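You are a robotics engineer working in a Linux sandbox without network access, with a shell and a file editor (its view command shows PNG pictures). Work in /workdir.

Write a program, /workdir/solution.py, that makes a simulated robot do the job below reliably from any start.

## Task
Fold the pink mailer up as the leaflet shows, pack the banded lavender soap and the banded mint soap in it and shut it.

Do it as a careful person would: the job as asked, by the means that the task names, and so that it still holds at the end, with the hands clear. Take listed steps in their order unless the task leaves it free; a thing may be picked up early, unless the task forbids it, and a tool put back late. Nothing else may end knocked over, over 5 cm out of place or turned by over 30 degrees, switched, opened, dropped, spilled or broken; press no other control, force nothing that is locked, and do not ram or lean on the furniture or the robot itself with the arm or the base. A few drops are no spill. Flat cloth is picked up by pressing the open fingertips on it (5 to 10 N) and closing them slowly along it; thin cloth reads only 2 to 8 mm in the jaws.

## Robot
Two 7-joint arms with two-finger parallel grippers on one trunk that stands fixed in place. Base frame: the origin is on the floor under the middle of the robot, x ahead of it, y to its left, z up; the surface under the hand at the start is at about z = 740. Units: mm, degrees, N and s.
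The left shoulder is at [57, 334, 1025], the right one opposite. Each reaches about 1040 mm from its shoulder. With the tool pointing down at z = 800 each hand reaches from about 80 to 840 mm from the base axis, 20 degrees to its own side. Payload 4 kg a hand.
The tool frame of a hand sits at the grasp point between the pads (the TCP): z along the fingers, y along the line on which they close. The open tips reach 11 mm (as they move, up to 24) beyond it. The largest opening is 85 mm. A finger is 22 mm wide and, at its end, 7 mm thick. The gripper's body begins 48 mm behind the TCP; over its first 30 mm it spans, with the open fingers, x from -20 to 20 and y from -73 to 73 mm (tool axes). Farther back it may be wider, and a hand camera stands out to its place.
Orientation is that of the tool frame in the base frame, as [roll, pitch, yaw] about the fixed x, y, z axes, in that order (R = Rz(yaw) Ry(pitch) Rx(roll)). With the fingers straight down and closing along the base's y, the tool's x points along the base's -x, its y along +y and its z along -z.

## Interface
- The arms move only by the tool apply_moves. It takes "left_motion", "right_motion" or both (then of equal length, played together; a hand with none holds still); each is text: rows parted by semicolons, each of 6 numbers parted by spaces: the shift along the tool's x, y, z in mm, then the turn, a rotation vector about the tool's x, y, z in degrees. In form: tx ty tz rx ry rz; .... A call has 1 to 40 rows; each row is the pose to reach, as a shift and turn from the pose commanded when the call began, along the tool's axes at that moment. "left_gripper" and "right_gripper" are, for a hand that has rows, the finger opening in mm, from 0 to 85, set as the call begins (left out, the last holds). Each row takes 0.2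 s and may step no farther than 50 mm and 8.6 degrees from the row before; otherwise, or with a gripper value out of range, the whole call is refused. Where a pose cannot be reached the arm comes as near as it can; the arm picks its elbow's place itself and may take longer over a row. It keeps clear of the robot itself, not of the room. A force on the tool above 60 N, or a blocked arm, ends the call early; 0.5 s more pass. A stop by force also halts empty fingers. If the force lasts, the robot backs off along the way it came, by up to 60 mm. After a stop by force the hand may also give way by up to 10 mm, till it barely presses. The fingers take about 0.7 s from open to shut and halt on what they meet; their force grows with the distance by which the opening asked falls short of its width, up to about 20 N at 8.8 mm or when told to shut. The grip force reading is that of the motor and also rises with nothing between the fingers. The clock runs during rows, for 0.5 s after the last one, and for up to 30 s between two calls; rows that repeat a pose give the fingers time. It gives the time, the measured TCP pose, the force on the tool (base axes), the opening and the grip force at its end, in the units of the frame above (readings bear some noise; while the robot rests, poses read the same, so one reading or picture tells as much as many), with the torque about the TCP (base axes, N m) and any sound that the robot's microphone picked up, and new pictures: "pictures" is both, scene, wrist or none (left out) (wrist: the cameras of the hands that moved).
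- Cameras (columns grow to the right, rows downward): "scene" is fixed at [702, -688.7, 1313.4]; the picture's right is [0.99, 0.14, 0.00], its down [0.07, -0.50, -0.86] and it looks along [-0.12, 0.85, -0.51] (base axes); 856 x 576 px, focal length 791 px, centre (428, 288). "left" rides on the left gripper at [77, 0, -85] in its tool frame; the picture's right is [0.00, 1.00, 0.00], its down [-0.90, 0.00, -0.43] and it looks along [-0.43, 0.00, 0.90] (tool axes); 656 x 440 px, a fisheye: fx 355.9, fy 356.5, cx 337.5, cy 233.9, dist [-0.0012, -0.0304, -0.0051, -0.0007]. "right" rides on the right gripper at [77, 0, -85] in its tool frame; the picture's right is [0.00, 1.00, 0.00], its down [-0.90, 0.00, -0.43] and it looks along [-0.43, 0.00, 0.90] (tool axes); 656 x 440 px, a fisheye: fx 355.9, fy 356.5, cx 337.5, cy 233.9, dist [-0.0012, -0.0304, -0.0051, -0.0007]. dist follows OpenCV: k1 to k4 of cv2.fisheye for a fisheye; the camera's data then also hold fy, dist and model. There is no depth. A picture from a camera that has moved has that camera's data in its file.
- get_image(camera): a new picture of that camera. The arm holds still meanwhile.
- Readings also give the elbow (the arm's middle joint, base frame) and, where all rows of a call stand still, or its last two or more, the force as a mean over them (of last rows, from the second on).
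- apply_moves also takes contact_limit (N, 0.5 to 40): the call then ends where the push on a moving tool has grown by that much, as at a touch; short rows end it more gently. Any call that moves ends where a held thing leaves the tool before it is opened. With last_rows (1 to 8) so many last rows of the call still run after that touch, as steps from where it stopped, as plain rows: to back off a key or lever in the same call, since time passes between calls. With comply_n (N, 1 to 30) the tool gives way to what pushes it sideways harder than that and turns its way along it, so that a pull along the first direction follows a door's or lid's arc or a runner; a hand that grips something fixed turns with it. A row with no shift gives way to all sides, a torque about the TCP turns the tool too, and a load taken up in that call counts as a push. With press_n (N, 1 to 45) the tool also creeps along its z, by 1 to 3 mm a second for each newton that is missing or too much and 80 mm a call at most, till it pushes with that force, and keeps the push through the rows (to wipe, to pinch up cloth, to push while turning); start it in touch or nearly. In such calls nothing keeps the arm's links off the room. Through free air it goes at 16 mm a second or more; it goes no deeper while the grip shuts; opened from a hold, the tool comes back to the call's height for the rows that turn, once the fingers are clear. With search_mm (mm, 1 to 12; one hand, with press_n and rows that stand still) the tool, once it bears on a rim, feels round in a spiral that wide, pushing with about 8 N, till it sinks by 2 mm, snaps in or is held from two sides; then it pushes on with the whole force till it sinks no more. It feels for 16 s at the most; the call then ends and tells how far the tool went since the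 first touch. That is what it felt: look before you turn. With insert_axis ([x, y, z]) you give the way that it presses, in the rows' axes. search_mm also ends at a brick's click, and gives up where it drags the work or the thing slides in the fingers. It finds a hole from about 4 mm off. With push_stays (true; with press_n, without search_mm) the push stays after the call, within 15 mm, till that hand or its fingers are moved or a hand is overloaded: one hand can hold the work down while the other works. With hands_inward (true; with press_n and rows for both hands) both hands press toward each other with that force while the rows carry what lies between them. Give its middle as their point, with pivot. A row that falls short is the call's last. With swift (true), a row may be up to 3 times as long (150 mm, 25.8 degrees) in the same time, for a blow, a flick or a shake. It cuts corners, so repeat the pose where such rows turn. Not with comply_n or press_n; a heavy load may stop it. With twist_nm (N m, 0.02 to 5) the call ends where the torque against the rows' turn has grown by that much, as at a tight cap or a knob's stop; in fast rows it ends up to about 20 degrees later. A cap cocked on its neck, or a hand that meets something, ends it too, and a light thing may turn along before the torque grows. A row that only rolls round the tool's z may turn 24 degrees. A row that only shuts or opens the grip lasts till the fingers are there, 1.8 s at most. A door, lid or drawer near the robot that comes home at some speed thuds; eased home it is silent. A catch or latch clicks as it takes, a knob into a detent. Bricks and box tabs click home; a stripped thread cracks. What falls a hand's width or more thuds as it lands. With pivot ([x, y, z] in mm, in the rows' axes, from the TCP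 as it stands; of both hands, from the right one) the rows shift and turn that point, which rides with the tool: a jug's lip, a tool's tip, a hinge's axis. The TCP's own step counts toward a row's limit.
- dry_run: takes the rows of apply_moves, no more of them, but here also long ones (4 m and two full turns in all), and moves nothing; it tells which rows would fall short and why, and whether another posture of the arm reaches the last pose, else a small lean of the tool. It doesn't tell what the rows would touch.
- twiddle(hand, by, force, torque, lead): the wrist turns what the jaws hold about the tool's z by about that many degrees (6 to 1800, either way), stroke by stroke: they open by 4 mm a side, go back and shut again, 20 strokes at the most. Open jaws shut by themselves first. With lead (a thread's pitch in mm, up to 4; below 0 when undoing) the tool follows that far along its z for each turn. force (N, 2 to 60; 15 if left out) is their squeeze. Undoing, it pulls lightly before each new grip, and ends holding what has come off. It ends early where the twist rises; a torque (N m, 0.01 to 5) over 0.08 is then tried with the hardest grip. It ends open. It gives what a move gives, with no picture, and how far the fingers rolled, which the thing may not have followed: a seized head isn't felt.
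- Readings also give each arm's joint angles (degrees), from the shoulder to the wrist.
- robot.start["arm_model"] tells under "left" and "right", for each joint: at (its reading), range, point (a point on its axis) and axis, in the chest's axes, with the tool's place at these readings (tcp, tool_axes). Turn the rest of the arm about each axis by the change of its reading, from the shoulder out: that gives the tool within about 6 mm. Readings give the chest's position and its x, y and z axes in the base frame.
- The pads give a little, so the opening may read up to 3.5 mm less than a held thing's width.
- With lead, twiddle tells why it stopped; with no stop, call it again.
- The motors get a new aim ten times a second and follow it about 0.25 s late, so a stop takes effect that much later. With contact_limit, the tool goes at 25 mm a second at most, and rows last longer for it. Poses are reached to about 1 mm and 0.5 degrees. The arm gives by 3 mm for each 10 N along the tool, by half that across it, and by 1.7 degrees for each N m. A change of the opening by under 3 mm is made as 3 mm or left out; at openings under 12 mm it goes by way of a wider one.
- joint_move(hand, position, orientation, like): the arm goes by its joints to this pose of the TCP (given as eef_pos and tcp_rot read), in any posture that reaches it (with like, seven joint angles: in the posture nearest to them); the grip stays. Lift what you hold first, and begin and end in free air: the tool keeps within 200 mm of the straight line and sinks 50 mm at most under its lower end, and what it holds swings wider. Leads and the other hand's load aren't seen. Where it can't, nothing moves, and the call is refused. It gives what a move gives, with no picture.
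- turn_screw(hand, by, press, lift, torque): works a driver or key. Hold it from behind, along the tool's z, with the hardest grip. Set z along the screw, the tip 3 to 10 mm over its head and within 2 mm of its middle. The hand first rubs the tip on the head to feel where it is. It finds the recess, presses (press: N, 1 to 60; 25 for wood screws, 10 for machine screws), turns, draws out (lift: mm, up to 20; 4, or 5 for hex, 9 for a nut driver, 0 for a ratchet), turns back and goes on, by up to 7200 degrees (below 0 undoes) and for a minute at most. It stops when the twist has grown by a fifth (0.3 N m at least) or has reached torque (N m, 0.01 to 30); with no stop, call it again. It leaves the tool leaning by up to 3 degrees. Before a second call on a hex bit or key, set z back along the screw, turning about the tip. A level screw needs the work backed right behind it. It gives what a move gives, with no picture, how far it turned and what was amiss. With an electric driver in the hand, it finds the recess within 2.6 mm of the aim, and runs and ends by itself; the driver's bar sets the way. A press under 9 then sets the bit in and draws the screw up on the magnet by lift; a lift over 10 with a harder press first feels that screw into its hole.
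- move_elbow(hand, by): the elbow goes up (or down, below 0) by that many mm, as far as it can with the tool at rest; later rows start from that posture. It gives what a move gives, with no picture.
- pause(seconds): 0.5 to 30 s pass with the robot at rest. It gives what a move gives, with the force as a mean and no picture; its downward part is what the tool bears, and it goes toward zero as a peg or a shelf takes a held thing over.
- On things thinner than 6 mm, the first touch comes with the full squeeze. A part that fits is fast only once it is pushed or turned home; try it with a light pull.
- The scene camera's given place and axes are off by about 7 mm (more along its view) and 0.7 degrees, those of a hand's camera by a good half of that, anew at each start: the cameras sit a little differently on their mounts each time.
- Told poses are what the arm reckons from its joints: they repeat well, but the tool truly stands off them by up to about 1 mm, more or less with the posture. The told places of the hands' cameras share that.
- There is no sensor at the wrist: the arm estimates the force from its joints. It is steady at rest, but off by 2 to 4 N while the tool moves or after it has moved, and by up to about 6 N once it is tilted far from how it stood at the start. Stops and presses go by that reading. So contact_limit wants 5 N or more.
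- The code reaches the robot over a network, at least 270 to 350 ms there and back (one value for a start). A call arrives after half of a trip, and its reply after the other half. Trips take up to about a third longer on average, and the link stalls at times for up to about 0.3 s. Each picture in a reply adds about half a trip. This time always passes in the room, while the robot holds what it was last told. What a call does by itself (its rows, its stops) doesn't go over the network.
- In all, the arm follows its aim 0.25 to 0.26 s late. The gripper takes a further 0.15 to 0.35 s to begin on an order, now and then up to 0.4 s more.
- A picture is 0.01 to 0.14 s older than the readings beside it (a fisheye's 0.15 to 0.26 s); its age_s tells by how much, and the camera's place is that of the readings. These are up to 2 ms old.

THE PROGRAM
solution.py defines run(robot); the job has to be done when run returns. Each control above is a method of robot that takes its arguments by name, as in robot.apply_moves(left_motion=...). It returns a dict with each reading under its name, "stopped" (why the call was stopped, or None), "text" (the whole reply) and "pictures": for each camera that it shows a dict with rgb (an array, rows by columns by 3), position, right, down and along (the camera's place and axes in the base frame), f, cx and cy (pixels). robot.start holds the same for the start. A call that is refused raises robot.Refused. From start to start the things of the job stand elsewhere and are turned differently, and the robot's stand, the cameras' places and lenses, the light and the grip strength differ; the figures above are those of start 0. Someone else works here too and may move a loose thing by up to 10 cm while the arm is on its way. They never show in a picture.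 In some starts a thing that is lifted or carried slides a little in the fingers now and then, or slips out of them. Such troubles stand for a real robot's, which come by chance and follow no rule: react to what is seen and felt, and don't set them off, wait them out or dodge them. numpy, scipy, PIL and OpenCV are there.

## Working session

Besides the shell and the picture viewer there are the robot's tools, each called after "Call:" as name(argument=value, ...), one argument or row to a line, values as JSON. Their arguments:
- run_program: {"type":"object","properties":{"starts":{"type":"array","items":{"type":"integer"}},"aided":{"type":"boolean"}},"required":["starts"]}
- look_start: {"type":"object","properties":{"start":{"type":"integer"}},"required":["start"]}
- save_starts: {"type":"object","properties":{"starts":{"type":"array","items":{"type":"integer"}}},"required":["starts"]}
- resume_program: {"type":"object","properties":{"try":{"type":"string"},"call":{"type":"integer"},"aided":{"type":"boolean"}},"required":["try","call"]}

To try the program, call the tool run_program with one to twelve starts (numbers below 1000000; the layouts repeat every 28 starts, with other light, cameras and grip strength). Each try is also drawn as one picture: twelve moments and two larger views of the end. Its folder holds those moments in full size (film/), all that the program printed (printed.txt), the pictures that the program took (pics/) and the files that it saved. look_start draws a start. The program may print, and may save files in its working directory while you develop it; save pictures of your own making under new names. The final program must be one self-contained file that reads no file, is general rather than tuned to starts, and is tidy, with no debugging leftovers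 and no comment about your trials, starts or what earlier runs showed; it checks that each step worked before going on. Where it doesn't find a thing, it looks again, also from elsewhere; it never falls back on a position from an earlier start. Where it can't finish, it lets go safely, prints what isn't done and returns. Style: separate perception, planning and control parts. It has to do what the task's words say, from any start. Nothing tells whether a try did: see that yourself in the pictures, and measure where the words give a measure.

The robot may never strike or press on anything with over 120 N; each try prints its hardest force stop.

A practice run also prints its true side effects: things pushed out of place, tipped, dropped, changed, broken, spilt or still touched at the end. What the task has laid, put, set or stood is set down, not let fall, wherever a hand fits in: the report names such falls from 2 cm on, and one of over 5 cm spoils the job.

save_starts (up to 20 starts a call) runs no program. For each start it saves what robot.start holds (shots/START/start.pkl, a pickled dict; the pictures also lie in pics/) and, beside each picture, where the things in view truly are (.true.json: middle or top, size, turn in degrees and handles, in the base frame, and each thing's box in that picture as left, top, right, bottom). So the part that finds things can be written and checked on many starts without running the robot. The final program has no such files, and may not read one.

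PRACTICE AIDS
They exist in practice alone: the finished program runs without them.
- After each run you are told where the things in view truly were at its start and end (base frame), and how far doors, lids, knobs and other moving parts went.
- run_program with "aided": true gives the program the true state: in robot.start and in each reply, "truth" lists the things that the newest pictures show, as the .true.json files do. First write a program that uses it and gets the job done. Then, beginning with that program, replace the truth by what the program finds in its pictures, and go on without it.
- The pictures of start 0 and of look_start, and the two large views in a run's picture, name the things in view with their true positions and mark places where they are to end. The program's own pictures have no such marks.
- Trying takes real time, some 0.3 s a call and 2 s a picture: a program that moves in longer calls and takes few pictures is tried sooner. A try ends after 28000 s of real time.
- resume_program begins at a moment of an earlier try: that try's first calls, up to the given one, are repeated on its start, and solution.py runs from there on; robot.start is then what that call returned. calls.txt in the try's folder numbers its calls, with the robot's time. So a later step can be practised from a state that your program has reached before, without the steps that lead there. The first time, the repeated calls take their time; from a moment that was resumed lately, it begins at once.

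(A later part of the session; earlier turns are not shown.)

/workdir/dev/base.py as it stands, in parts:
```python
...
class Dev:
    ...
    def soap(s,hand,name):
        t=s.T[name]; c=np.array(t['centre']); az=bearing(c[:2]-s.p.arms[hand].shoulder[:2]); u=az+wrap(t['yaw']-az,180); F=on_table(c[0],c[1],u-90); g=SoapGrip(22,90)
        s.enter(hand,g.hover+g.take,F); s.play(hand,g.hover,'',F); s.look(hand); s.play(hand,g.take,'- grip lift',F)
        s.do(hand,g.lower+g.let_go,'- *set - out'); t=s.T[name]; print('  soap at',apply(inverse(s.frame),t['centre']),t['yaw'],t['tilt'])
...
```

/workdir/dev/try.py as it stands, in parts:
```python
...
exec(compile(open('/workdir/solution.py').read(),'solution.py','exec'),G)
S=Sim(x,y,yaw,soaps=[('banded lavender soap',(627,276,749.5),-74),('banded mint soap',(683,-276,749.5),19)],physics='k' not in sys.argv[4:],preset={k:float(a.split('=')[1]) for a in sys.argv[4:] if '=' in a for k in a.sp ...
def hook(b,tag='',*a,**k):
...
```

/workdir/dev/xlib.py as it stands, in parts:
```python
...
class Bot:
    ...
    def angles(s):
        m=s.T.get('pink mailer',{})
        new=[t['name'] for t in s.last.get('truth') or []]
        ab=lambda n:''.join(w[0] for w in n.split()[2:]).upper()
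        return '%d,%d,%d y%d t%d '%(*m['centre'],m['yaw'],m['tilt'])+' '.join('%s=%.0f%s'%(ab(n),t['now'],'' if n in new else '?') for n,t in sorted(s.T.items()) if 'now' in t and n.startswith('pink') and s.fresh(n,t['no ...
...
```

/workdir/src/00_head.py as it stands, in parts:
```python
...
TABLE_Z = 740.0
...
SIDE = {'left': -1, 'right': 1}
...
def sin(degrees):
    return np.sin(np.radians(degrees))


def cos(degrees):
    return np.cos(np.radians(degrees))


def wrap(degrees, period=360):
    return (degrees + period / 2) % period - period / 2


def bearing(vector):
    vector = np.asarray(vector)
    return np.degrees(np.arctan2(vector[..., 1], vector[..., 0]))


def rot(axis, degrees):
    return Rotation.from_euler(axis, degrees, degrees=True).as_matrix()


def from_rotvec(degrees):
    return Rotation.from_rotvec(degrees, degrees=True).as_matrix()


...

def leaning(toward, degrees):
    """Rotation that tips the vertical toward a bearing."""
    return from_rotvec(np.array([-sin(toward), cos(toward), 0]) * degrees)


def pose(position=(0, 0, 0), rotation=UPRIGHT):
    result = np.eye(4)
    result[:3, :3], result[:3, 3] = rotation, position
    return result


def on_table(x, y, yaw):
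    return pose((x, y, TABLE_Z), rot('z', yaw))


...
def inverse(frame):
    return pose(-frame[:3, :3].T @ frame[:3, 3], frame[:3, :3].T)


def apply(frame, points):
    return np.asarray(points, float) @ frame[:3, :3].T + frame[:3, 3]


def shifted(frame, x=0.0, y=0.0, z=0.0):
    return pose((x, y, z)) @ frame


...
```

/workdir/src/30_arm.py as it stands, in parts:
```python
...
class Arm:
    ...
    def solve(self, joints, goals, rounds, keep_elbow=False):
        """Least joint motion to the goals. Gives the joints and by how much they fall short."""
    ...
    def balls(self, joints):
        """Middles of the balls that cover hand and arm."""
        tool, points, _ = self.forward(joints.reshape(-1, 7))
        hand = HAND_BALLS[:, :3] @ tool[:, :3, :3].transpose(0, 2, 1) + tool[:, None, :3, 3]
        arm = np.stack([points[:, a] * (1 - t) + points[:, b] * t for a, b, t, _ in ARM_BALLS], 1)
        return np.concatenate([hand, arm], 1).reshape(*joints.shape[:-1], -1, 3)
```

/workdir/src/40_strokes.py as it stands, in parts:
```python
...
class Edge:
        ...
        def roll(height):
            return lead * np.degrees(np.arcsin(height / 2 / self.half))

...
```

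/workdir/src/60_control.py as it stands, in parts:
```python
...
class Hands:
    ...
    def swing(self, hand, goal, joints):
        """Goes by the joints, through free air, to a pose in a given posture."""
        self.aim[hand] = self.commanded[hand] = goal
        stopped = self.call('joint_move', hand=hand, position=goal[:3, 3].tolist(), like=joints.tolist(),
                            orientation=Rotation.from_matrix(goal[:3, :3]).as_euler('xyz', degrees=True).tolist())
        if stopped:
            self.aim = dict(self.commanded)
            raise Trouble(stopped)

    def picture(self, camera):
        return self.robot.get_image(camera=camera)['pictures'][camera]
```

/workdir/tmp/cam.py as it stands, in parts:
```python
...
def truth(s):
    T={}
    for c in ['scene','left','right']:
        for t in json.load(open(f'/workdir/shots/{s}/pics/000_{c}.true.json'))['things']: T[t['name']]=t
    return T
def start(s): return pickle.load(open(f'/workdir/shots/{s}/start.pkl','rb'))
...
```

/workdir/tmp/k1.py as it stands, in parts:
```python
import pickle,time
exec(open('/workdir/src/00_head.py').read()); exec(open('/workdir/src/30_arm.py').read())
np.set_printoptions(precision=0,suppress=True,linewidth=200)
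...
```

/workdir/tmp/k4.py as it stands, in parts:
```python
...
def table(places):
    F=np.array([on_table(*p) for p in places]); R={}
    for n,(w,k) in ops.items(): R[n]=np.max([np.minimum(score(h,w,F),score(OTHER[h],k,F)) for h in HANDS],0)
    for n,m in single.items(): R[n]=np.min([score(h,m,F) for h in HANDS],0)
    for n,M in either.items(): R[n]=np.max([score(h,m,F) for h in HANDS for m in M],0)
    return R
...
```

```bash
cd /workdir && cat > src/05_card.py <<'E'
CARD = 3.0           # thickness; the creases lie in its middle
HALF_DEPTH = 54.0    # from the middle of the base to the front and the back crease
HALF_WIDTH = 88.0    # and to the side creases
WALL = 65.0
LID = 104.5
RIM = 68.2           # top of a finished side wall
SOAP = (78.0, 50.0, 19.0)
SOAPS = ('lavender', 'mint')


def cut_pattern():
    """For each panel of the flat blank: the panel that it hangs on, a point and the axis of its crease, its outline."""
    def across(half):
        return half + [(-x, y) for x, y in half[::-1]]

    def lengthwise(half):
        return half + [(x, -y) for x, y in half[::-1]]

    panels = {
        'base': (None, (0, 0), (1, 0), across([(88, -54), (88, 54)])),
        'front wall': ('base', (0, -54), (-1, 0), across([(4, -109), (9, -113), (10, -118.5), (85, -118.5), (85, -54)])),
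        'back wall': ('base', (0, 54), (1, 0), across([(85, 54), (85, 119)])),
        'lid': ('back wall', (0, 119), (1, 0), across([(77, 119), (77, 223.5)])),
        'tuck flap': ('lid', (0, 223.5), (1, 0),
                      across([(71.5, 223.5), (71.5, 262), (68.8, 272), (61.5, 279.3), (51.5, 282)]))}
    ear = [(85, 57.8), (131, 57.8), (135, 60), (135, 100), (110, 114.5), (85, 117)]
    for hand, side in SIDE.items():
        for name, parent, x, outline in (
                ('outer wall', 'base', 88, lengthwise([(88, -54.5), (153.2, -54.5)])),
                ('wall top', f'{hand} outer wall', 153.2, lengthwise([(153.2, -53), (160.1, -53)])),
                ('inner wall', f'{hand} wall top', 160.1,
                 lengthwise([(160.1, -51), (222, -48.5), (222, -38), (225, -36), (225, -20), (222, -18)])),
                ('front ear', 'front wall', 85, [(x, -y) for x, y in ear[::-1]]),
                ('back ear', 'back wall', 85, ear),
                ('wing', 'lid', 77, [(77, 121), (97, 127), (114, 137), (126, 151), (132, 167), (132, 198), (77, 217.5)])):
            panels[f'{hand} {name}'] = (parent, (x * side, 0), (0, -side), [(x * side, y) for x, y in outline[::side]])
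    return panels


class Mailer:
    """The card as hinged panels: where its base lies (x, y, yaw) and the angle of each crease."""

    PATTERN = cut_pattern()
    NAMES = list(PATTERN)

    def __init__(self, place, angles=None):
        self.place = np.array(place, float)
        self.angles = np.zeros(len(self.NAMES)) if angles is None else np.array(angles, float)

    def __getitem__(self, name):
        return self.angles[self.NAMES.index(name)]

    def bent(self, angles):
        return Mailer(self.place, [angles.get(name, now) for name, now in zip(self.NAMES, self.angles)])

    def at(self, place):
        return Mailer(place, self.angles)

    @property
    def frame(self):
        return on_table(*self.place)

    def panel_frames(self):
        """For each panel, what takes the middle of the flat card to the mailer's frame."""
        frames = {None: pose((0, 0, CARD / 2))}
        for (name, (parent, (x, y), (a, b), _)), c, s in zip(self.PATTERN.items(), cos(self.angles), sin(self.angles)):
            turn = np.array([[c + a * a * (1 - c), 0, b * s], [0, c + b * b * (1 - c), -a * s], [-b * s, a * s, c]])
            frames[name] = frames[parent] @ pose((x, y, 0) - turn @ (x, y, 0), turn)
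        return np.array([frames[name] for name in self.NAMES])

    def locate(self, panels, points, faces=0):
        """Points of the flat card in the mailer's frame; faces is 1 for the inside, -1 for the outside."""
        flat = np.c_[points, faces * np.full(len(points), CARD / 2), np.ones(len(points))]
        return np.einsum('nij,nj->ni', self.panel_frames()[panels], flat)[:, :3]


def trace_outlines(spacing=7):
    """Points along the outlines of all panels: the panel of each, its place on the flat card, the outward direction."""
    rows = []
    for index, (*_, outline) in enumerate(Mailer.PATTERN.values()):
        for first, last in zip(np.array(outline, float), np.roll(outline, -1, axis=0)):
            length = np.linalg.norm(last - first)
            count = max(1, round(length / spacing))
            outward = np.array([last[1] - first[1], first[0] - last[0]]) / length
            rows += [(index, *(first + (last - first) * (i + 0.5) / count), *outward) for i in range(count)]
    rows = np.array(rows)
    return rows[:, 0].astype(int), rows[:, 1:3], rows[:, 3:]


EDGE_PANELS, EDGE_POINTS, EDGE_NORMALS = trace_outlines()


E
cat > src/20_see.py <<'E'
# ====================================================================================== perception


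class Camera:
    """What has been learnt about a camera: the table's colour in it, and how it sits off its told place."""

    def __init__(self, name):
        self.cast = None
        self.error = np.zeros(6)
        self.doubt = np.repeat((8.0, 0.8) if name == 'scene' else (4.0, 0.4), 3)


class View:
    """A picture, with its colours told apart by how they differ from the table's."""

    def __init__(self, picture, camera):
        self.camera = camera
        self.told = pose(picture['position'], np.array([picture[axis] for axis in ('right', 'down', 'along')]).T)
        self.focal = np.array([picture['f'], picture.get('fy', picture['f'])])
        self.centre = np.array([picture['cx'], picture['cy']]) - 0.5
        self.lens = np.r_[1, picture['dist']] if picture.get('model') == 'fisheye' else None
        rgb = cv2.GaussianBlur(picture['rgb'].astype(np.float32), (0, 0), 0.8)
        chroma = np.log((rgb[..., ::2] + 4) / (rgb[..., 1:2] + 4))
        lit = rgb.max(-1) > 22
        if camera.cast is None:
            camera.cast = self.table_colour(chroma[rgb[..., 1] > 45])
        red, blue = np.moveaxis(chroma - camera.cast.astype(np.float32), -1, 0)
        self.pinkness = np.minimum.reduce([red, 0.73 * (red + blue), 0.3 + red - blue + red.clip(0) / 3]) * lit - 0.26
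        self.table = (abs(red + 0.05) < 0.13) & (abs(blue + 0.03) < 0.13) & lit
        self.backdrop = self.table | (blue < -0.08) & lit
        self.vote = (self.pinkness > 0).astype(np.float32) - self.table
        self.soaps = {'lavender': (blue > 0.45) & (blue > red + 0.05) & lit, 'mint': (red < -0.25) & (blue < 0) & lit}

    @staticmethod
    def table_colour(chroma):
        colour = np.array([-0.2, -0.22])
        for radius in (0.2, 0.12, 0.08, 0.06):
            near = chroma[np.linalg.norm(chroma - colour, axis=1) < radius]
            colour = np.median(near, axis=0) if len(near) > 500 else colour
        return colour

    @property
    def frame(self):
        return self.told @ pose(self.camera.error[:3], from_rotvec(self.camera.error[3:]))

    def project(self, points):
        local = apply(inverse(self.frame), points)
        aside = np.hypot(local[..., 0], local[..., 1]) + 1e-9
        angle = np.minimum(np.arctan2(aside, local[..., 2]), 1.4)
        radius = np.tan(angle) if self.lens is None else angle * np.polyval(self.lens[::-1], angle ** 2)
        return self.centre + self.focal * local[..., :2] * (radius / aside)[..., None]

    def on_plane(self, pixels, height):
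        """Where the rays through some pixels meet a level plane."""
        offset = (pixels - self.centre) / self.focal
        radius = np.linalg.norm(offset, axis=-1, keepdims=True) + 1e-9
        angle = np.arctan(radius) if self.lens is None else radius
        for _ in range(0 if self.lens is None else 4):
            angle = radius / np.polyval(self.lens[::-1], angle ** 2)
        frame = self.frame
        rays = np.concatenate([offset / radius * np.sin(angle), np.cos(angle)], -1) @ frame[:3, :3].T
        return frame[:3, 3] + rays * (height - frame[2, 3]) / np.minimum(rays[..., 2:], -0.02)

    @staticmethod
    def sample(image, pixels, smooth=False):
        rows_columns = np.moveaxis(pixels[..., ::-1], -1, 0)
        return ndimage.map_coordinates(image, rows_columns, order=int(smooth), cval=0)

    def inside(self, pixels, border=4):
        return ((pixels > border) & (pixels < np.array(self.table.shape[::-1]) - 1 - border)).all(-1)

    def faces(self, mailer):
        """For each point of the outlines, the face of the card that is turned toward the camera."""
        frames = mailer.frame @ mailer.panel_frames()
        return np.sign(((self.frame[:3, 3] - frames[:, :3, 3]) * frames[:, :3, 2]).sum(1))[EDGE_PANELS]

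    def outline(self, mailer, faces, outward=0):
        return self.project(apply(mailer.frame, mailer.locate(EDGE_PANELS, EDGE_POINTS + outward * EDGE_NORMALS, faces)))

    def silhouette(self, mailer):
        pixels = np.round(self.outline(mailer, self.faces(mailer)) * 8).astype(np.int32)
        mask = np.zeros(self.table.shape, np.uint8)
        for index in range(len(Mailer.NAMES)):
            cv2.fillPoly(mask, [pixels[EDGE_PANELS == index]], 1, shift=3)
        return mask

    def agreement(self, mailer):
        return self.vote[self.silhouette(mailer) > 0].sum()


class EdgeMatch:
    """Pairs the points on the mailer's silhouette with the nearest places where pink gives way to the background."""

    def __init__(self, view, mailer, reach):
        self.view, self.faces = view, view.faces(mailer)
        pixels = view.outline(mailer, self.faces)
        along = view.outline(mailer, self.faces, np.array([1, -1]) * EDGE_NORMALS[:, ::-1] / (EDGE_NORMALS + 1e-9)) - pixels
        normals = along[:, ::-1] * (1, -1) / (np.linalg.norm(along, axis=1, keepdims=True) + 1e-9)
        normals *= np.sign(((view.outline(mailer, self.faces, 1) - pixels) * normals).sum(1))[:, None]
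        mask = view.silhouette(mailer)
        bare = view.inside(pixels) & (view.sample(mask, pixels + 2.5 * normals) + view.sample(mask, pixels + 7 * normals) == 0)
        steps = np.arange(-reach, reach + 1.0)
        lines = pixels[:, None] + normals[:, None] * steps[:, None]
        profile = view.sample(view.pinkness, lines, smooth=True)
        crossing = (profile[:, :-1] > 0) & (profile[:, 1:] <= 0)
        crossing &= view.sample(view.backdrop, lines[:, :-1] + 5 * normals[:, None])
        offsets = steps[:-1] + profile[:, :-1] / np.maximum(profile[:, :-1] - profile[:, 1:], 1e-6)
        offsets = np.where(crossing, offsets, np.inf)
        offsets = offsets[np.arange(len(pixels)), abs(offsets).argmin(1)]
        self.used = bare & np.isfinite(offsets)
        self.normals = normals[self.used]
        self.targets = pixels[self.used] + self.normals * offsets[self.used, None]
        belied = (view.sample(view.table, pixels - 4 * normals) | (view.sample(view.pinkness, pixels + 4 * normals) > 0))
        self.hits, self.misses = (bare & (abs(offsets) < 2)).sum(), (bare & belied).sum()

    def residuals(self, mailer):
        return ((self.view.outline(mailer, self.faces)[self.used] - self.targets) * self.normals).sum(1)


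def fit_mailer(views, expected, spread, calibrate=()):
    """Fits place and angles to the edges in some views, and with them the errors of the cameras to calibrate.

    Spread tells for each crease by how much its angle may differ from the expected one.
    Gives the mailer, the number of edge points that bear it out and the number that belie it.
    """
    count = len(Mailer.NAMES)
    prior = np.concatenate([expected.place, expected.angles] + [np.zeros(6) for _ in calibrate])
    doubt = np.concatenate([(50, 50, 20), spread] + [camera.doubt for camera in calibrate])
    values = np.concatenate([prior[:3 + count]] + [camera.error for camera in calibrate])

    def unpack(values):
        for camera, error in zip(calibrate, values[3 + count:].reshape(-1, 6)):
            camera.error = error
        return Mailer(values[:3], values[3:3 + count])

    def residuals(values):
        mailer = unpack(values)
        return np.concatenate([match.residuals(mailer) for match in matches])

    for reach in (20, 16, 12, 8, 5, 4, 3, 3):
        matches = [EdgeMatch(view, unpack(values), reach) for view in views]
        now = residuals(values)
        weights = 0.5 / (1 + (now / (reach / 3)) ** 2)
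        jacobian = np.array([(residuals(values + 0.05 * unit) - now) / 0.05 for unit in np.eye(len(values))])
        values = values - np.linalg.solve(jacobian * weights @ jacobian.T + np.diag(doubt ** -2),
                                          jacobian @ (weights * now) + (values - prior) / doubt ** 2)
    matches = [EdgeMatch(view, unpack(values), 3) for view in views]
    return unpack(values), sum(match.hits for match in matches), sum(match.misses for match in matches)


def search_place(views, mailer, span, turn):
    """The place near the mailer's present one at which its panels best cover what is pink."""
    points = mailer.locate(EDGE_PANELS[::5], (EDGE_POINTS - 5 * EDGE_NORMALS)[::5])
    best = mailer.place
    for span, step, turn, yaw_step in ((span, 20, turn, 10), (20, 5, 10, 2.5)):
        shifts = np.arange(-span, span + 1, step)
        places = best + np.stack(np.meshgrid(shifts, shifts, np.arange(-turn, turn + 0.1, yaw_step)), -1).reshape(-1, 3)
        moved = placed(places, points) + (0, 0, TABLE_Z)
        votes = sum(view.sample(view.vote, view.project(moved)).sum(1) for view in views)
        best = places[votes.argmax()]
    return mailer.at(best)


def search_angle(views, mailer, name, angles):
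    """Of some angles for one crease, the one at which the silhouette best covers what is pink."""
    choices = [mailer.bent({name: angle}) for angle in angles]
    return max(choices, key=lambda choice: sum(view.agreement(choice) for view in views))


def search_blank(views):
    """Searches for the flat blank around the largest pink patch on the table, if there is one."""
    cells = np.stack(np.meshgrid(np.arange(100, 1200, 8.0), np.arange(-1100, 1100, 8.0), [TABLE_Z + CARD]), -1)[:, :, 0]
    pink = sum(view.sample(view.vote, view.project(cells)) for view in views) > 0
    labels, count = ndimage.label(ndimage.binary_opening(pink, iterations=2))
    sizes = np.bincount(labels.ravel())[1:]
    if not count or sizes.max() < 300:
        return None
    x, y, _ = cells[labels == sizes.argmax() + 1].mean(0)
    return search_place(views, Mailer((x, y, 0)), 160, 180)


def find_soap(view, name, bottom=TABLE_Z):
    """The frames (y along the bar) at which a bar of soap fits the patches of its colour, the best fitting first."""
    mask = cv2.morphologyEx(view.soaps[name].astype(np.uint8), cv2.MORPH_OPEN, np.ones((2, 2)), anchor=(0, 0))
    pixels = np.argwhere(mask & view.soaps[name])[:, ::-1].astype(float)
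    points = view.on_plane(pixels, bottom + SOAP[2] * 0.7)[:, :2]
    corners = np.array([(x, y, z) for x in (-0.5, 0.5) for y in (-0.5, 0.5) for z in (0, 1)]) * (SOAP[1], SOAP[0], SOAP[2])
    directions = np.c_[cos(np.arange(0, 360, 15)), sin(np.arange(0, 360, 15))].T
    found = []
    while len(points) > 60 and len(found) < 4:
        seeds = points[::len(points) // 30]
        middle = seeds[(np.linalg.norm(points - seeds[:, None], axis=-1) < 45).sum(1).argmax()]
        for radius in (90, 75, 62):
            own = np.linalg.norm(points - middle, axis=1) < radius
            middle = (points[own].min(0) + points[own].max(0)) / 2
        extent = (pixels[own] @ directions).max(0)
        scale = np.linalg.norm(view.frame[:3, 3] - (*middle, bottom)) / view.focal[0]

        def gaps(values):
            seen = view.project(placed(values[None, :3], corners)[0] + (0, 0, bottom))
            return np.r_[((seen @ directions).max(0) - extent) * scale - values[3], values[3] - 1]

        axis = np.linalg.eigh(np.cov(points[own].T) + np.eye(2))[1][:, 1] if own.sum() > 2 else (1, 0)
        fit = least_squares(gaps, (*middle, bearing(axis) - 90, 1), loss='soft_l1', f_scale=1.5)
        cut_off = not view.inside(pixels[own], 2).all()
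        found.append(SoapSighting(fit.x[:3], np.sqrt(np.mean(fit.fun ** 2)) + 5 * cut_off, scale))
        pixels, points = pixels[~own], points[~own]
    return sorted((sighting for sighting in found if sighting.misfit < 3.2), key=lambda sighting: sighting.misfit)


@dataclass
class SoapSighting:
    place: np.ndarray
    misfit: float  # mm
    grain: float   # mm for each pixel


class Room:
    """The table and what stands on it. A spot is known to be free where a camera sees the table through it."""

    CELL = 10.0
    CORNER = np.array([0.0, -1300.0, TABLE_Z])
    SHAPE = (130, 260, 46)
    TALLEST = 290

    def __init__(self, views=(), mailer=None):
        cells = np.moveaxis(np.indices(self.SHAPE), 0, -1) * self.CELL + self.CORNER
        self.table = self.heights = np.zeros(self.SHAPE[:2])
        if views:
            self.carve(cells[:, :, :int(self.TALLEST / self.CELL)], views, mailer)
        else:
            self.heights = self.TALLEST * (cells[:, :, 0, 0] > 300)
        self.space = ndimage.distance_transform_edt(cells[..., 2] >= TABLE_Z + self.heights[..., None]) * self.CELL
        self.to_things = self.signed_distance(self.heights > 0)
        self.to_edge = self.signed_distance(self.table == 0)

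    def carve(self, cells, views, mailer):
        free = np.zeros(cells.shape[:3], bool)
        for view in views:
            free |= view.sample(self.flat_ground(view, mailer), view.project(cells))
        labels, _ = ndimage.label(ndimage.binary_opening(free[:, :, 0], iterations=2))
        ground = np.argwhere(labels == np.bincount(labels[labels > 0]).argmax())[:, ::-1].astype(np.int32)
        self.table = cv2.fillConvexPoly(np.zeros(self.SHAPE[:2], np.uint8), cv2.convexHull(ground), 1)
        heights = np.where(free.any(2), free.argmax(2) * self.CELL, self.TALLEST)
        heights = ndimage.grey_opening(heights * ndimage.binary_erosion(self.table, iterations=2), size=2)
        # A table may well stand against a wall with the long side that is turned away from the robot.
        corners = cv2.boxPoints(cv2.minAreaRect(ground))[:, ::-1] * self.CELL + self.CORNER[:2]
        across = min((corners[1] - corners[0], corners[2] - corners[1]), key=np.linalg.norm)
        across = across / np.linalg.norm(across) * np.sign(across @ corners.mean(0))
        self.heights = np.where(cells[:, :, 0, :2] @ across > (corners @ across).max(), 1000, heights)

    @staticmethod
    def flat_ground(view, mailer):
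        """The pixels that show the table, the flat blank or a soap."""
        mask = view.table | (view.silhouette(mailer) > 0) & (view.pinkness > 0)
        mask = mask.astype(np.uint8)
        for name in SOAPS:
            for sighting in find_soap(view, name):
                rim = [(31 * x, 45 * y, z) for x in (-1, 1) for y in (-1, 1) for z in (0, SOAP[2])]
                pixels = view.project(apply(on_table(*sighting.place), rim)).astype(np.int32)
                cv2.fillConvexPoly(mask, cv2.convexHull(pixels), 1)
        blank = cv2.dilate(view.silhouette(mailer), np.ones((9, 9)))
        mask = cv2.morphologyEx(mask, cv2.MORPH_CLOSE, np.ones((3, 3))) | blank & cv2.dilate(mask, np.ones((9, 9)))
        _, labels, stats, _ = cv2.connectedComponentsWithStats(cv2.erode(mask, np.ones((3, 3))), connectivity=4)
        return (labels > 0) & (stats[labels, cv2.CC_STAT_AREA] > 2500)

    def signed_distance(self, mask):
        return (ndimage.distance_transform_edt(~mask) - ndimage.distance_transform_edt(mask)) * self.CELL

    def lookup(self, grid, points):
        index = np.round((points[..., :grid.ndim] - self.CORNER[:grid.ndim]) / self.CELL).astype(int)
        return grid[tuple(np.moveaxis(np.clip(index, 0, np.array(grid.shape) - 1), -1, 0))]

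    def clearance(self, balls, radii):
        above = np.maximum(0, balls[..., 2] - TABLE_Z - self.CELL * self.SHAPE[2])
        return (self.lookup(self.space, balls) + above - radii).min(-1)


E
python3 - <<'E'
s=open('/workdir/src/00_head.py').read()
s=s.replace('''def shifted(frame''','''def placed(places, points):
    """Points of a thing's own frame for each of many places (x, y, yaw); heights stay as they are."""
    x, y, yaw = np.asarray(places, float).T[..., None]
    moved = [x + cos(yaw) * points[:, 0] - sin(yaw) * points[:, 1], y + sin(yaw) * points[:, 0] + cos(yaw) * points[:, 1]]
    return np.stack(moved + [points[:, 2] + 0 * x], -1)


def shifted(frame''')
s=s.replace('''def leaning(''','''def roll_pitch_yaw(matrix):
    yaw = bearing(matrix[:, 0])
    rest = rot('z', -yaw) @ matrix
    return [float(angle) for angle in (bearing((rest[1, 1], -rest[1, 2])), bearing((rest[0, 0], -rest[2, 0])), yaw)]


def leaning(''')
open('/workdir/src/00_head.py','w').write(s)
s=open('/workdir/src/60_control.py').read()
s=s.replace("orientation=Rotation.from_matrix(goal[:3, :3]).as_euler('xyz', degrees=True).tolist())","orientation=roll_pitch_yaw(goal[:3, :3]))")
open('/workdir/src/60_control.py','w').write(s)
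s=open('/workdir/src/20_see.py').read()
s=s.replace("""    def outline(self, mailer, faces, outward=0):
        return self.project(apply(mailer.frame, mailer.locate(EDGE_PANELS, EDGE_POINTS + outward * EDGE_NORMALS, faces)))""","""    def outline(self, mailer, faces, shifts=0):
        return self.project(apply(mailer.frame, mailer.locate(EDGE_PANELS, EDGE_POINTS + shifts, faces)))""")
s=s.replace("np.array([1, -1]) * EDGE_NORMALS[:, ::-1] / (EDGE_NORMALS + 1e-9))","EDGE_NORMALS[:, ::-1] * (1, -1))").replace("view.outline(mailer, self.faces, 1)","view.outline(mailer, self.faces, EDGE_NORMALS)")
open('/workdir/src/20_see.py','w').write(s)
E
cat > tmp/lib.py <<'E'
import sys,glob,time,pickle,json,os
sys.path.insert(0,'/workdir/tmp'); from cam import truth,start,load
for f in sorted(glob.glob('/workdir/src/*.py')): exec(compile(open(f).read(),f,'exec'))
np.set_printoptions(precision=1,suppress=True,linewidth=200)
E
cat > tmp/t1.py <<'E'
exec(open('/workdir/tmp/lib.py').read())
for s in map(int,sys.argv[1:]):
    S=start(s); T=truth(s); t0=time.time(); C={c:Camera(c) for c in S['pictures']}; V=[View(p,C[c]) for c,p in S['pictures'].items()]
    m=search_blank(V); t1=time.time(); tm=T['pink mailer']; tp=np.array([*tm['centre'][:2],tm['yaw']])
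    f,h,mi=fit_mailer(V,m,np.r_[1e-3,np.full(16,1.)],list(C.values())); t2=time.time()
    out=''
    for n in SOAPS:
        t=T['banded %s soap'%n]; out+=' | '+n[0]
        for v in V:
            for g in find_soap(v,n): out+=' (%.0f %.0f %.0f:%.1f)'%(*(g.place[:2]-t['centre'][:2]),wrap(g.place[2]+90-t['yaw'],180),g.misfit)
    e=lambda m:np.r_[m.place[:2]-tp[:2],wrap(m.place[2]-tp[2])]
    print(s,e(m),e(f),h,mi,'%.1f %.1f %.1f'%(t1-t0,t2-t1,time.time()-t2),out)
E
python3 tmp/t1.py $(seq 0 27)
```

```text
0 [ 2.4 -6.6  1. ] [-1.9 -1.9 -0.2] 634 13 0.6 0.3 0.0  | l (-3 -2 0:1.2) (-3 -3 -3:1.6) (-4 -4 2:1.4) | m (-5 -0 0:1.6)
1 [5.1 2.6 0.5] [-0.5 -1.7  0.2] 646 3 0.5 0.3 0.0  | l (-1 -1 1:1.8) (-1 -5 1:1.3) | m (-2 -1 4:1.3)
2 [ 1.  -2.1  0.5] [ 1.6 -2.5 -0.3] 549 2 0.5 0.3 0.1  | l (1 -6 1:0.9) (-1 -5 2:1.4) | m (2 -3 3:1.1) (-279 -896 22:2.4) (3 -7 4:1.6)
3 [-1.8  0.3 -1. ] [-7.1 -1.4  0.1] 671 2 0.5 0.3 0.0  | l (-3 -3 -1:2.1) (-5 -3 2:1.5) | m (-7 -1 1:1.5) (-9 -1 -0:1.1)
4 [-6.5 -1.3 -2.5] [-3.1 -3.5 -0.4] 668 4 0.4 0.3 0.0  | l (-4 -1 4:2.0) (-1 -4 4:1.9) | m (-4 -1 -0:1.6) (-3 -4 3:1.9)
5 [ 3.3 -3.1  0. ] [ 2.9 -1.7 -0.3] 663 0 0.4 0.3 0.0  | l (0 -0 2:1.6) (0 -5 -2:3.0) (4 -2 -1:1.4) | m (-0 0 1:1.0) (1 -1 0:1.6)
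6 [ 5.  -9.1  0.5] [ 0.2 -3.5  0.4] 672 1 0.6 0.3 0.0  | l (-3 -3 0:1.6) (-1 -5 0:1.3) | m (-2 0 0:2.1) (-2 -2 3:1.5)
7 [-4.4  0.8  0.5] [-2.2 -3.9  0.2] 648 4 0.5 0.3 0.0  | l (-5 -4 -0:1.3) (-4 -6 -1:1.7) | m (-5 -2 0:1.5) (-3 -4 3:1.5)
8 [ 3.5 -0.4  0. ] [ 4.1  3.2 -0.6] 567 4 0.5 0.3 0.0  | l (4 -0 0:1.6) (4 2 2:1.3) | m (4 3 1:1.1) (4 -0 2:1.7)
9 [-4.2 -9.4  2. ] [-2.3 -2.3  0.3] 513 2 0.5 0.3 0.0  | l (-5 -1 1:1.4) (-4 -1 2:1.7) | m (-2 -1 -1:1.7) (-3 -4 2:1.5) (-4 -5 -0:1.0)
10 [-0.8  1.8  0. ] [-2.3 -0.9  0.1] 651 2 0.4 0.3 0.0  | l (-7 -1 -1:2.5) (-3 -0 -0:1.5) | m (-6 4 4:2.7) (-4 -2 -2:1.1)
11 [-2.5 -9.8  0.5] [-2.6 -4.  -0.2] 651 4 0.5 0.3 0.0  | l (-5 -2 1:1.6) (-3 -7 1:1.3) | m (-6 -1 1:1.6) (-2 -4 -2:1.2)
12 [ 0.8  7.7 -1.5] [ 0.4 -0.9 -0.3] 647 1 0.5 0.3 0.0  | l (-0 4 6:1.6) (2 -0 -2:2.1) (3 -1 2:1.7) | m (-2 0 1:1.7) (1 -2 1:1.7)
13 [-0.7  8.2 -1. ] [-4.9 -0.3 -0.4] 664 1 0.5 0.3 0.0  | l (-0 -1 2:1.6) (-6 -2 2:1.4) | m (-4 -0 0:0.9) (-6 -2 0:0.9)
14 [ 0.6 -8.3  0.5] [ 0.9 -4.3 -0.1] 678 8 0.5 0.3 0.0  | l (-0 -4 -1:1.0) | m (-3 -2 -1:1.8) (-1 -4 1:1.3) (0 -7 -0:1.9)
15 [-1.  -2.3 -0.5] [-4.5  1.7 -0.6] 643 2 0.6 0.3 0.0  | l (-5 3 2:1.5) (-2 -1 1:1.3) | m (-7 3 0:1.6) (525 -863 13:2.3)
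16 [ 3.4  4.6 -1. ] [-3.4 -0.9 -0.5] 641 1 0.4 0.3 0.0  | l (-1 -0 -2:1.8) (-2 -3 1:1.4) | m (-3 2 3:1.5) (1 -1 2:2.2)
17 [ 5.2 -9.3  0. ] [-1.6 -4.4 -0.2] 672 3 0.5 0.3 0.0  | l (1 -4 -2:1.2) (0 -3 -1:1.9) (0 -5 -0:1.8) | m (-0 -3 -0:1.3) (552 -749 -60:3.1) (-4 -2 3:3.0)
18 [-3.1 17.5 -1. ] [-6.   0.4 -0.2] 667 1 0.5 0.3 0.0  | l (-7 1 2:1.5) (-5 -3 -0:1.3) | m (-9 1 1:1.1) (-8 -1 1:2.1)
19 [ 2.5  5.2 -1. ] [-0.5  3.6 -0.3] 589 5 0.5 0.3 0.0  | l (-1 4 0:1.5) (-1 1 -1:1.9) | m (-1 5 -2:1.3)
20 [-5.2  0.4 -0.5] [ 0.1 -3.5 -0.2] 533 4 0.5 0.3 0.1  | l (2 -7 1:1.1) (0 -6 1:1.2) | m (0 -4 -3:1.6) (-255 -920 81:2.7) (-1 -3 -3:1.9) (-1 -5 -3:1.7)
21 [10.7 12.4 -1.5] [-3.5 -0.2 -0.2] 580 3 0.5 0.3 0.0  | l (-8 -0 -1:1.8) (-7 -1 -1:1.4) | m (-6 2 4:1.8) (-2 -0 -1:1.7)
22 [-6.2 -2.8  1. ] [-5.7  0.1  0.6] 443 1 0.5 0.3 0.1  | l (-7 -0 -1:1.3) | m (-5 5 0:1.5) (-7 -3 -6:1.6)
23 [ 1.8 -7.   1. ] [-0.6 -1.6  0.3] 591 5 0.6 0.3 0.0  | l (-2 -1 1:1.6) (-2 -3 -1:2.1) (-2 -3 2:1.3) | m (-3 2 0:1.7) (-1 -2 1:1.5) (-2 -6 1:1.8)
24 [203.9 430.8  89.5] [178.9 430.7  84.4] 33 247 0.5 0.3 0.0  | l (-16 17 -1:1.4) (-3 6 -4:1.6) | m (-16 12 -1:1.2) (1 3 0:1.9) (-8 -6 1:2.1)
25 [ 5.2 -1.6  1. ] [-1.5 -2.1  0.3] 661 4 0.5 0.3 0.0  | l (-2 -0 -1:1.3) (0 -0 8:1.6) (2 -4 -1:2.0) | m (-4 0 1:1.1) (-2 -2 -2:1.6) (-3 -7 -2:1.8)
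26 [ 0.4 -5.2  1. ] [ 3.2 -6.4 -0.4] 596 5 0.5 0.3 0.0  | l (7 -8 15:3.1) (2 -6 -2:2.0) | m (2 -4 1:1.4) (4 -7 -2:2.7)
27 [ 0.7  2.9 -1.5] [ 0.2 -3.7 -0.4] 649 1 0.5 0.3 0.0  | l (1 -2 2:1.2) (2 -3 -3:1.7) (4 -4 1:2.0) | m (-1 -3 -1:0.8) (-2 -3 -1:2.2)
```

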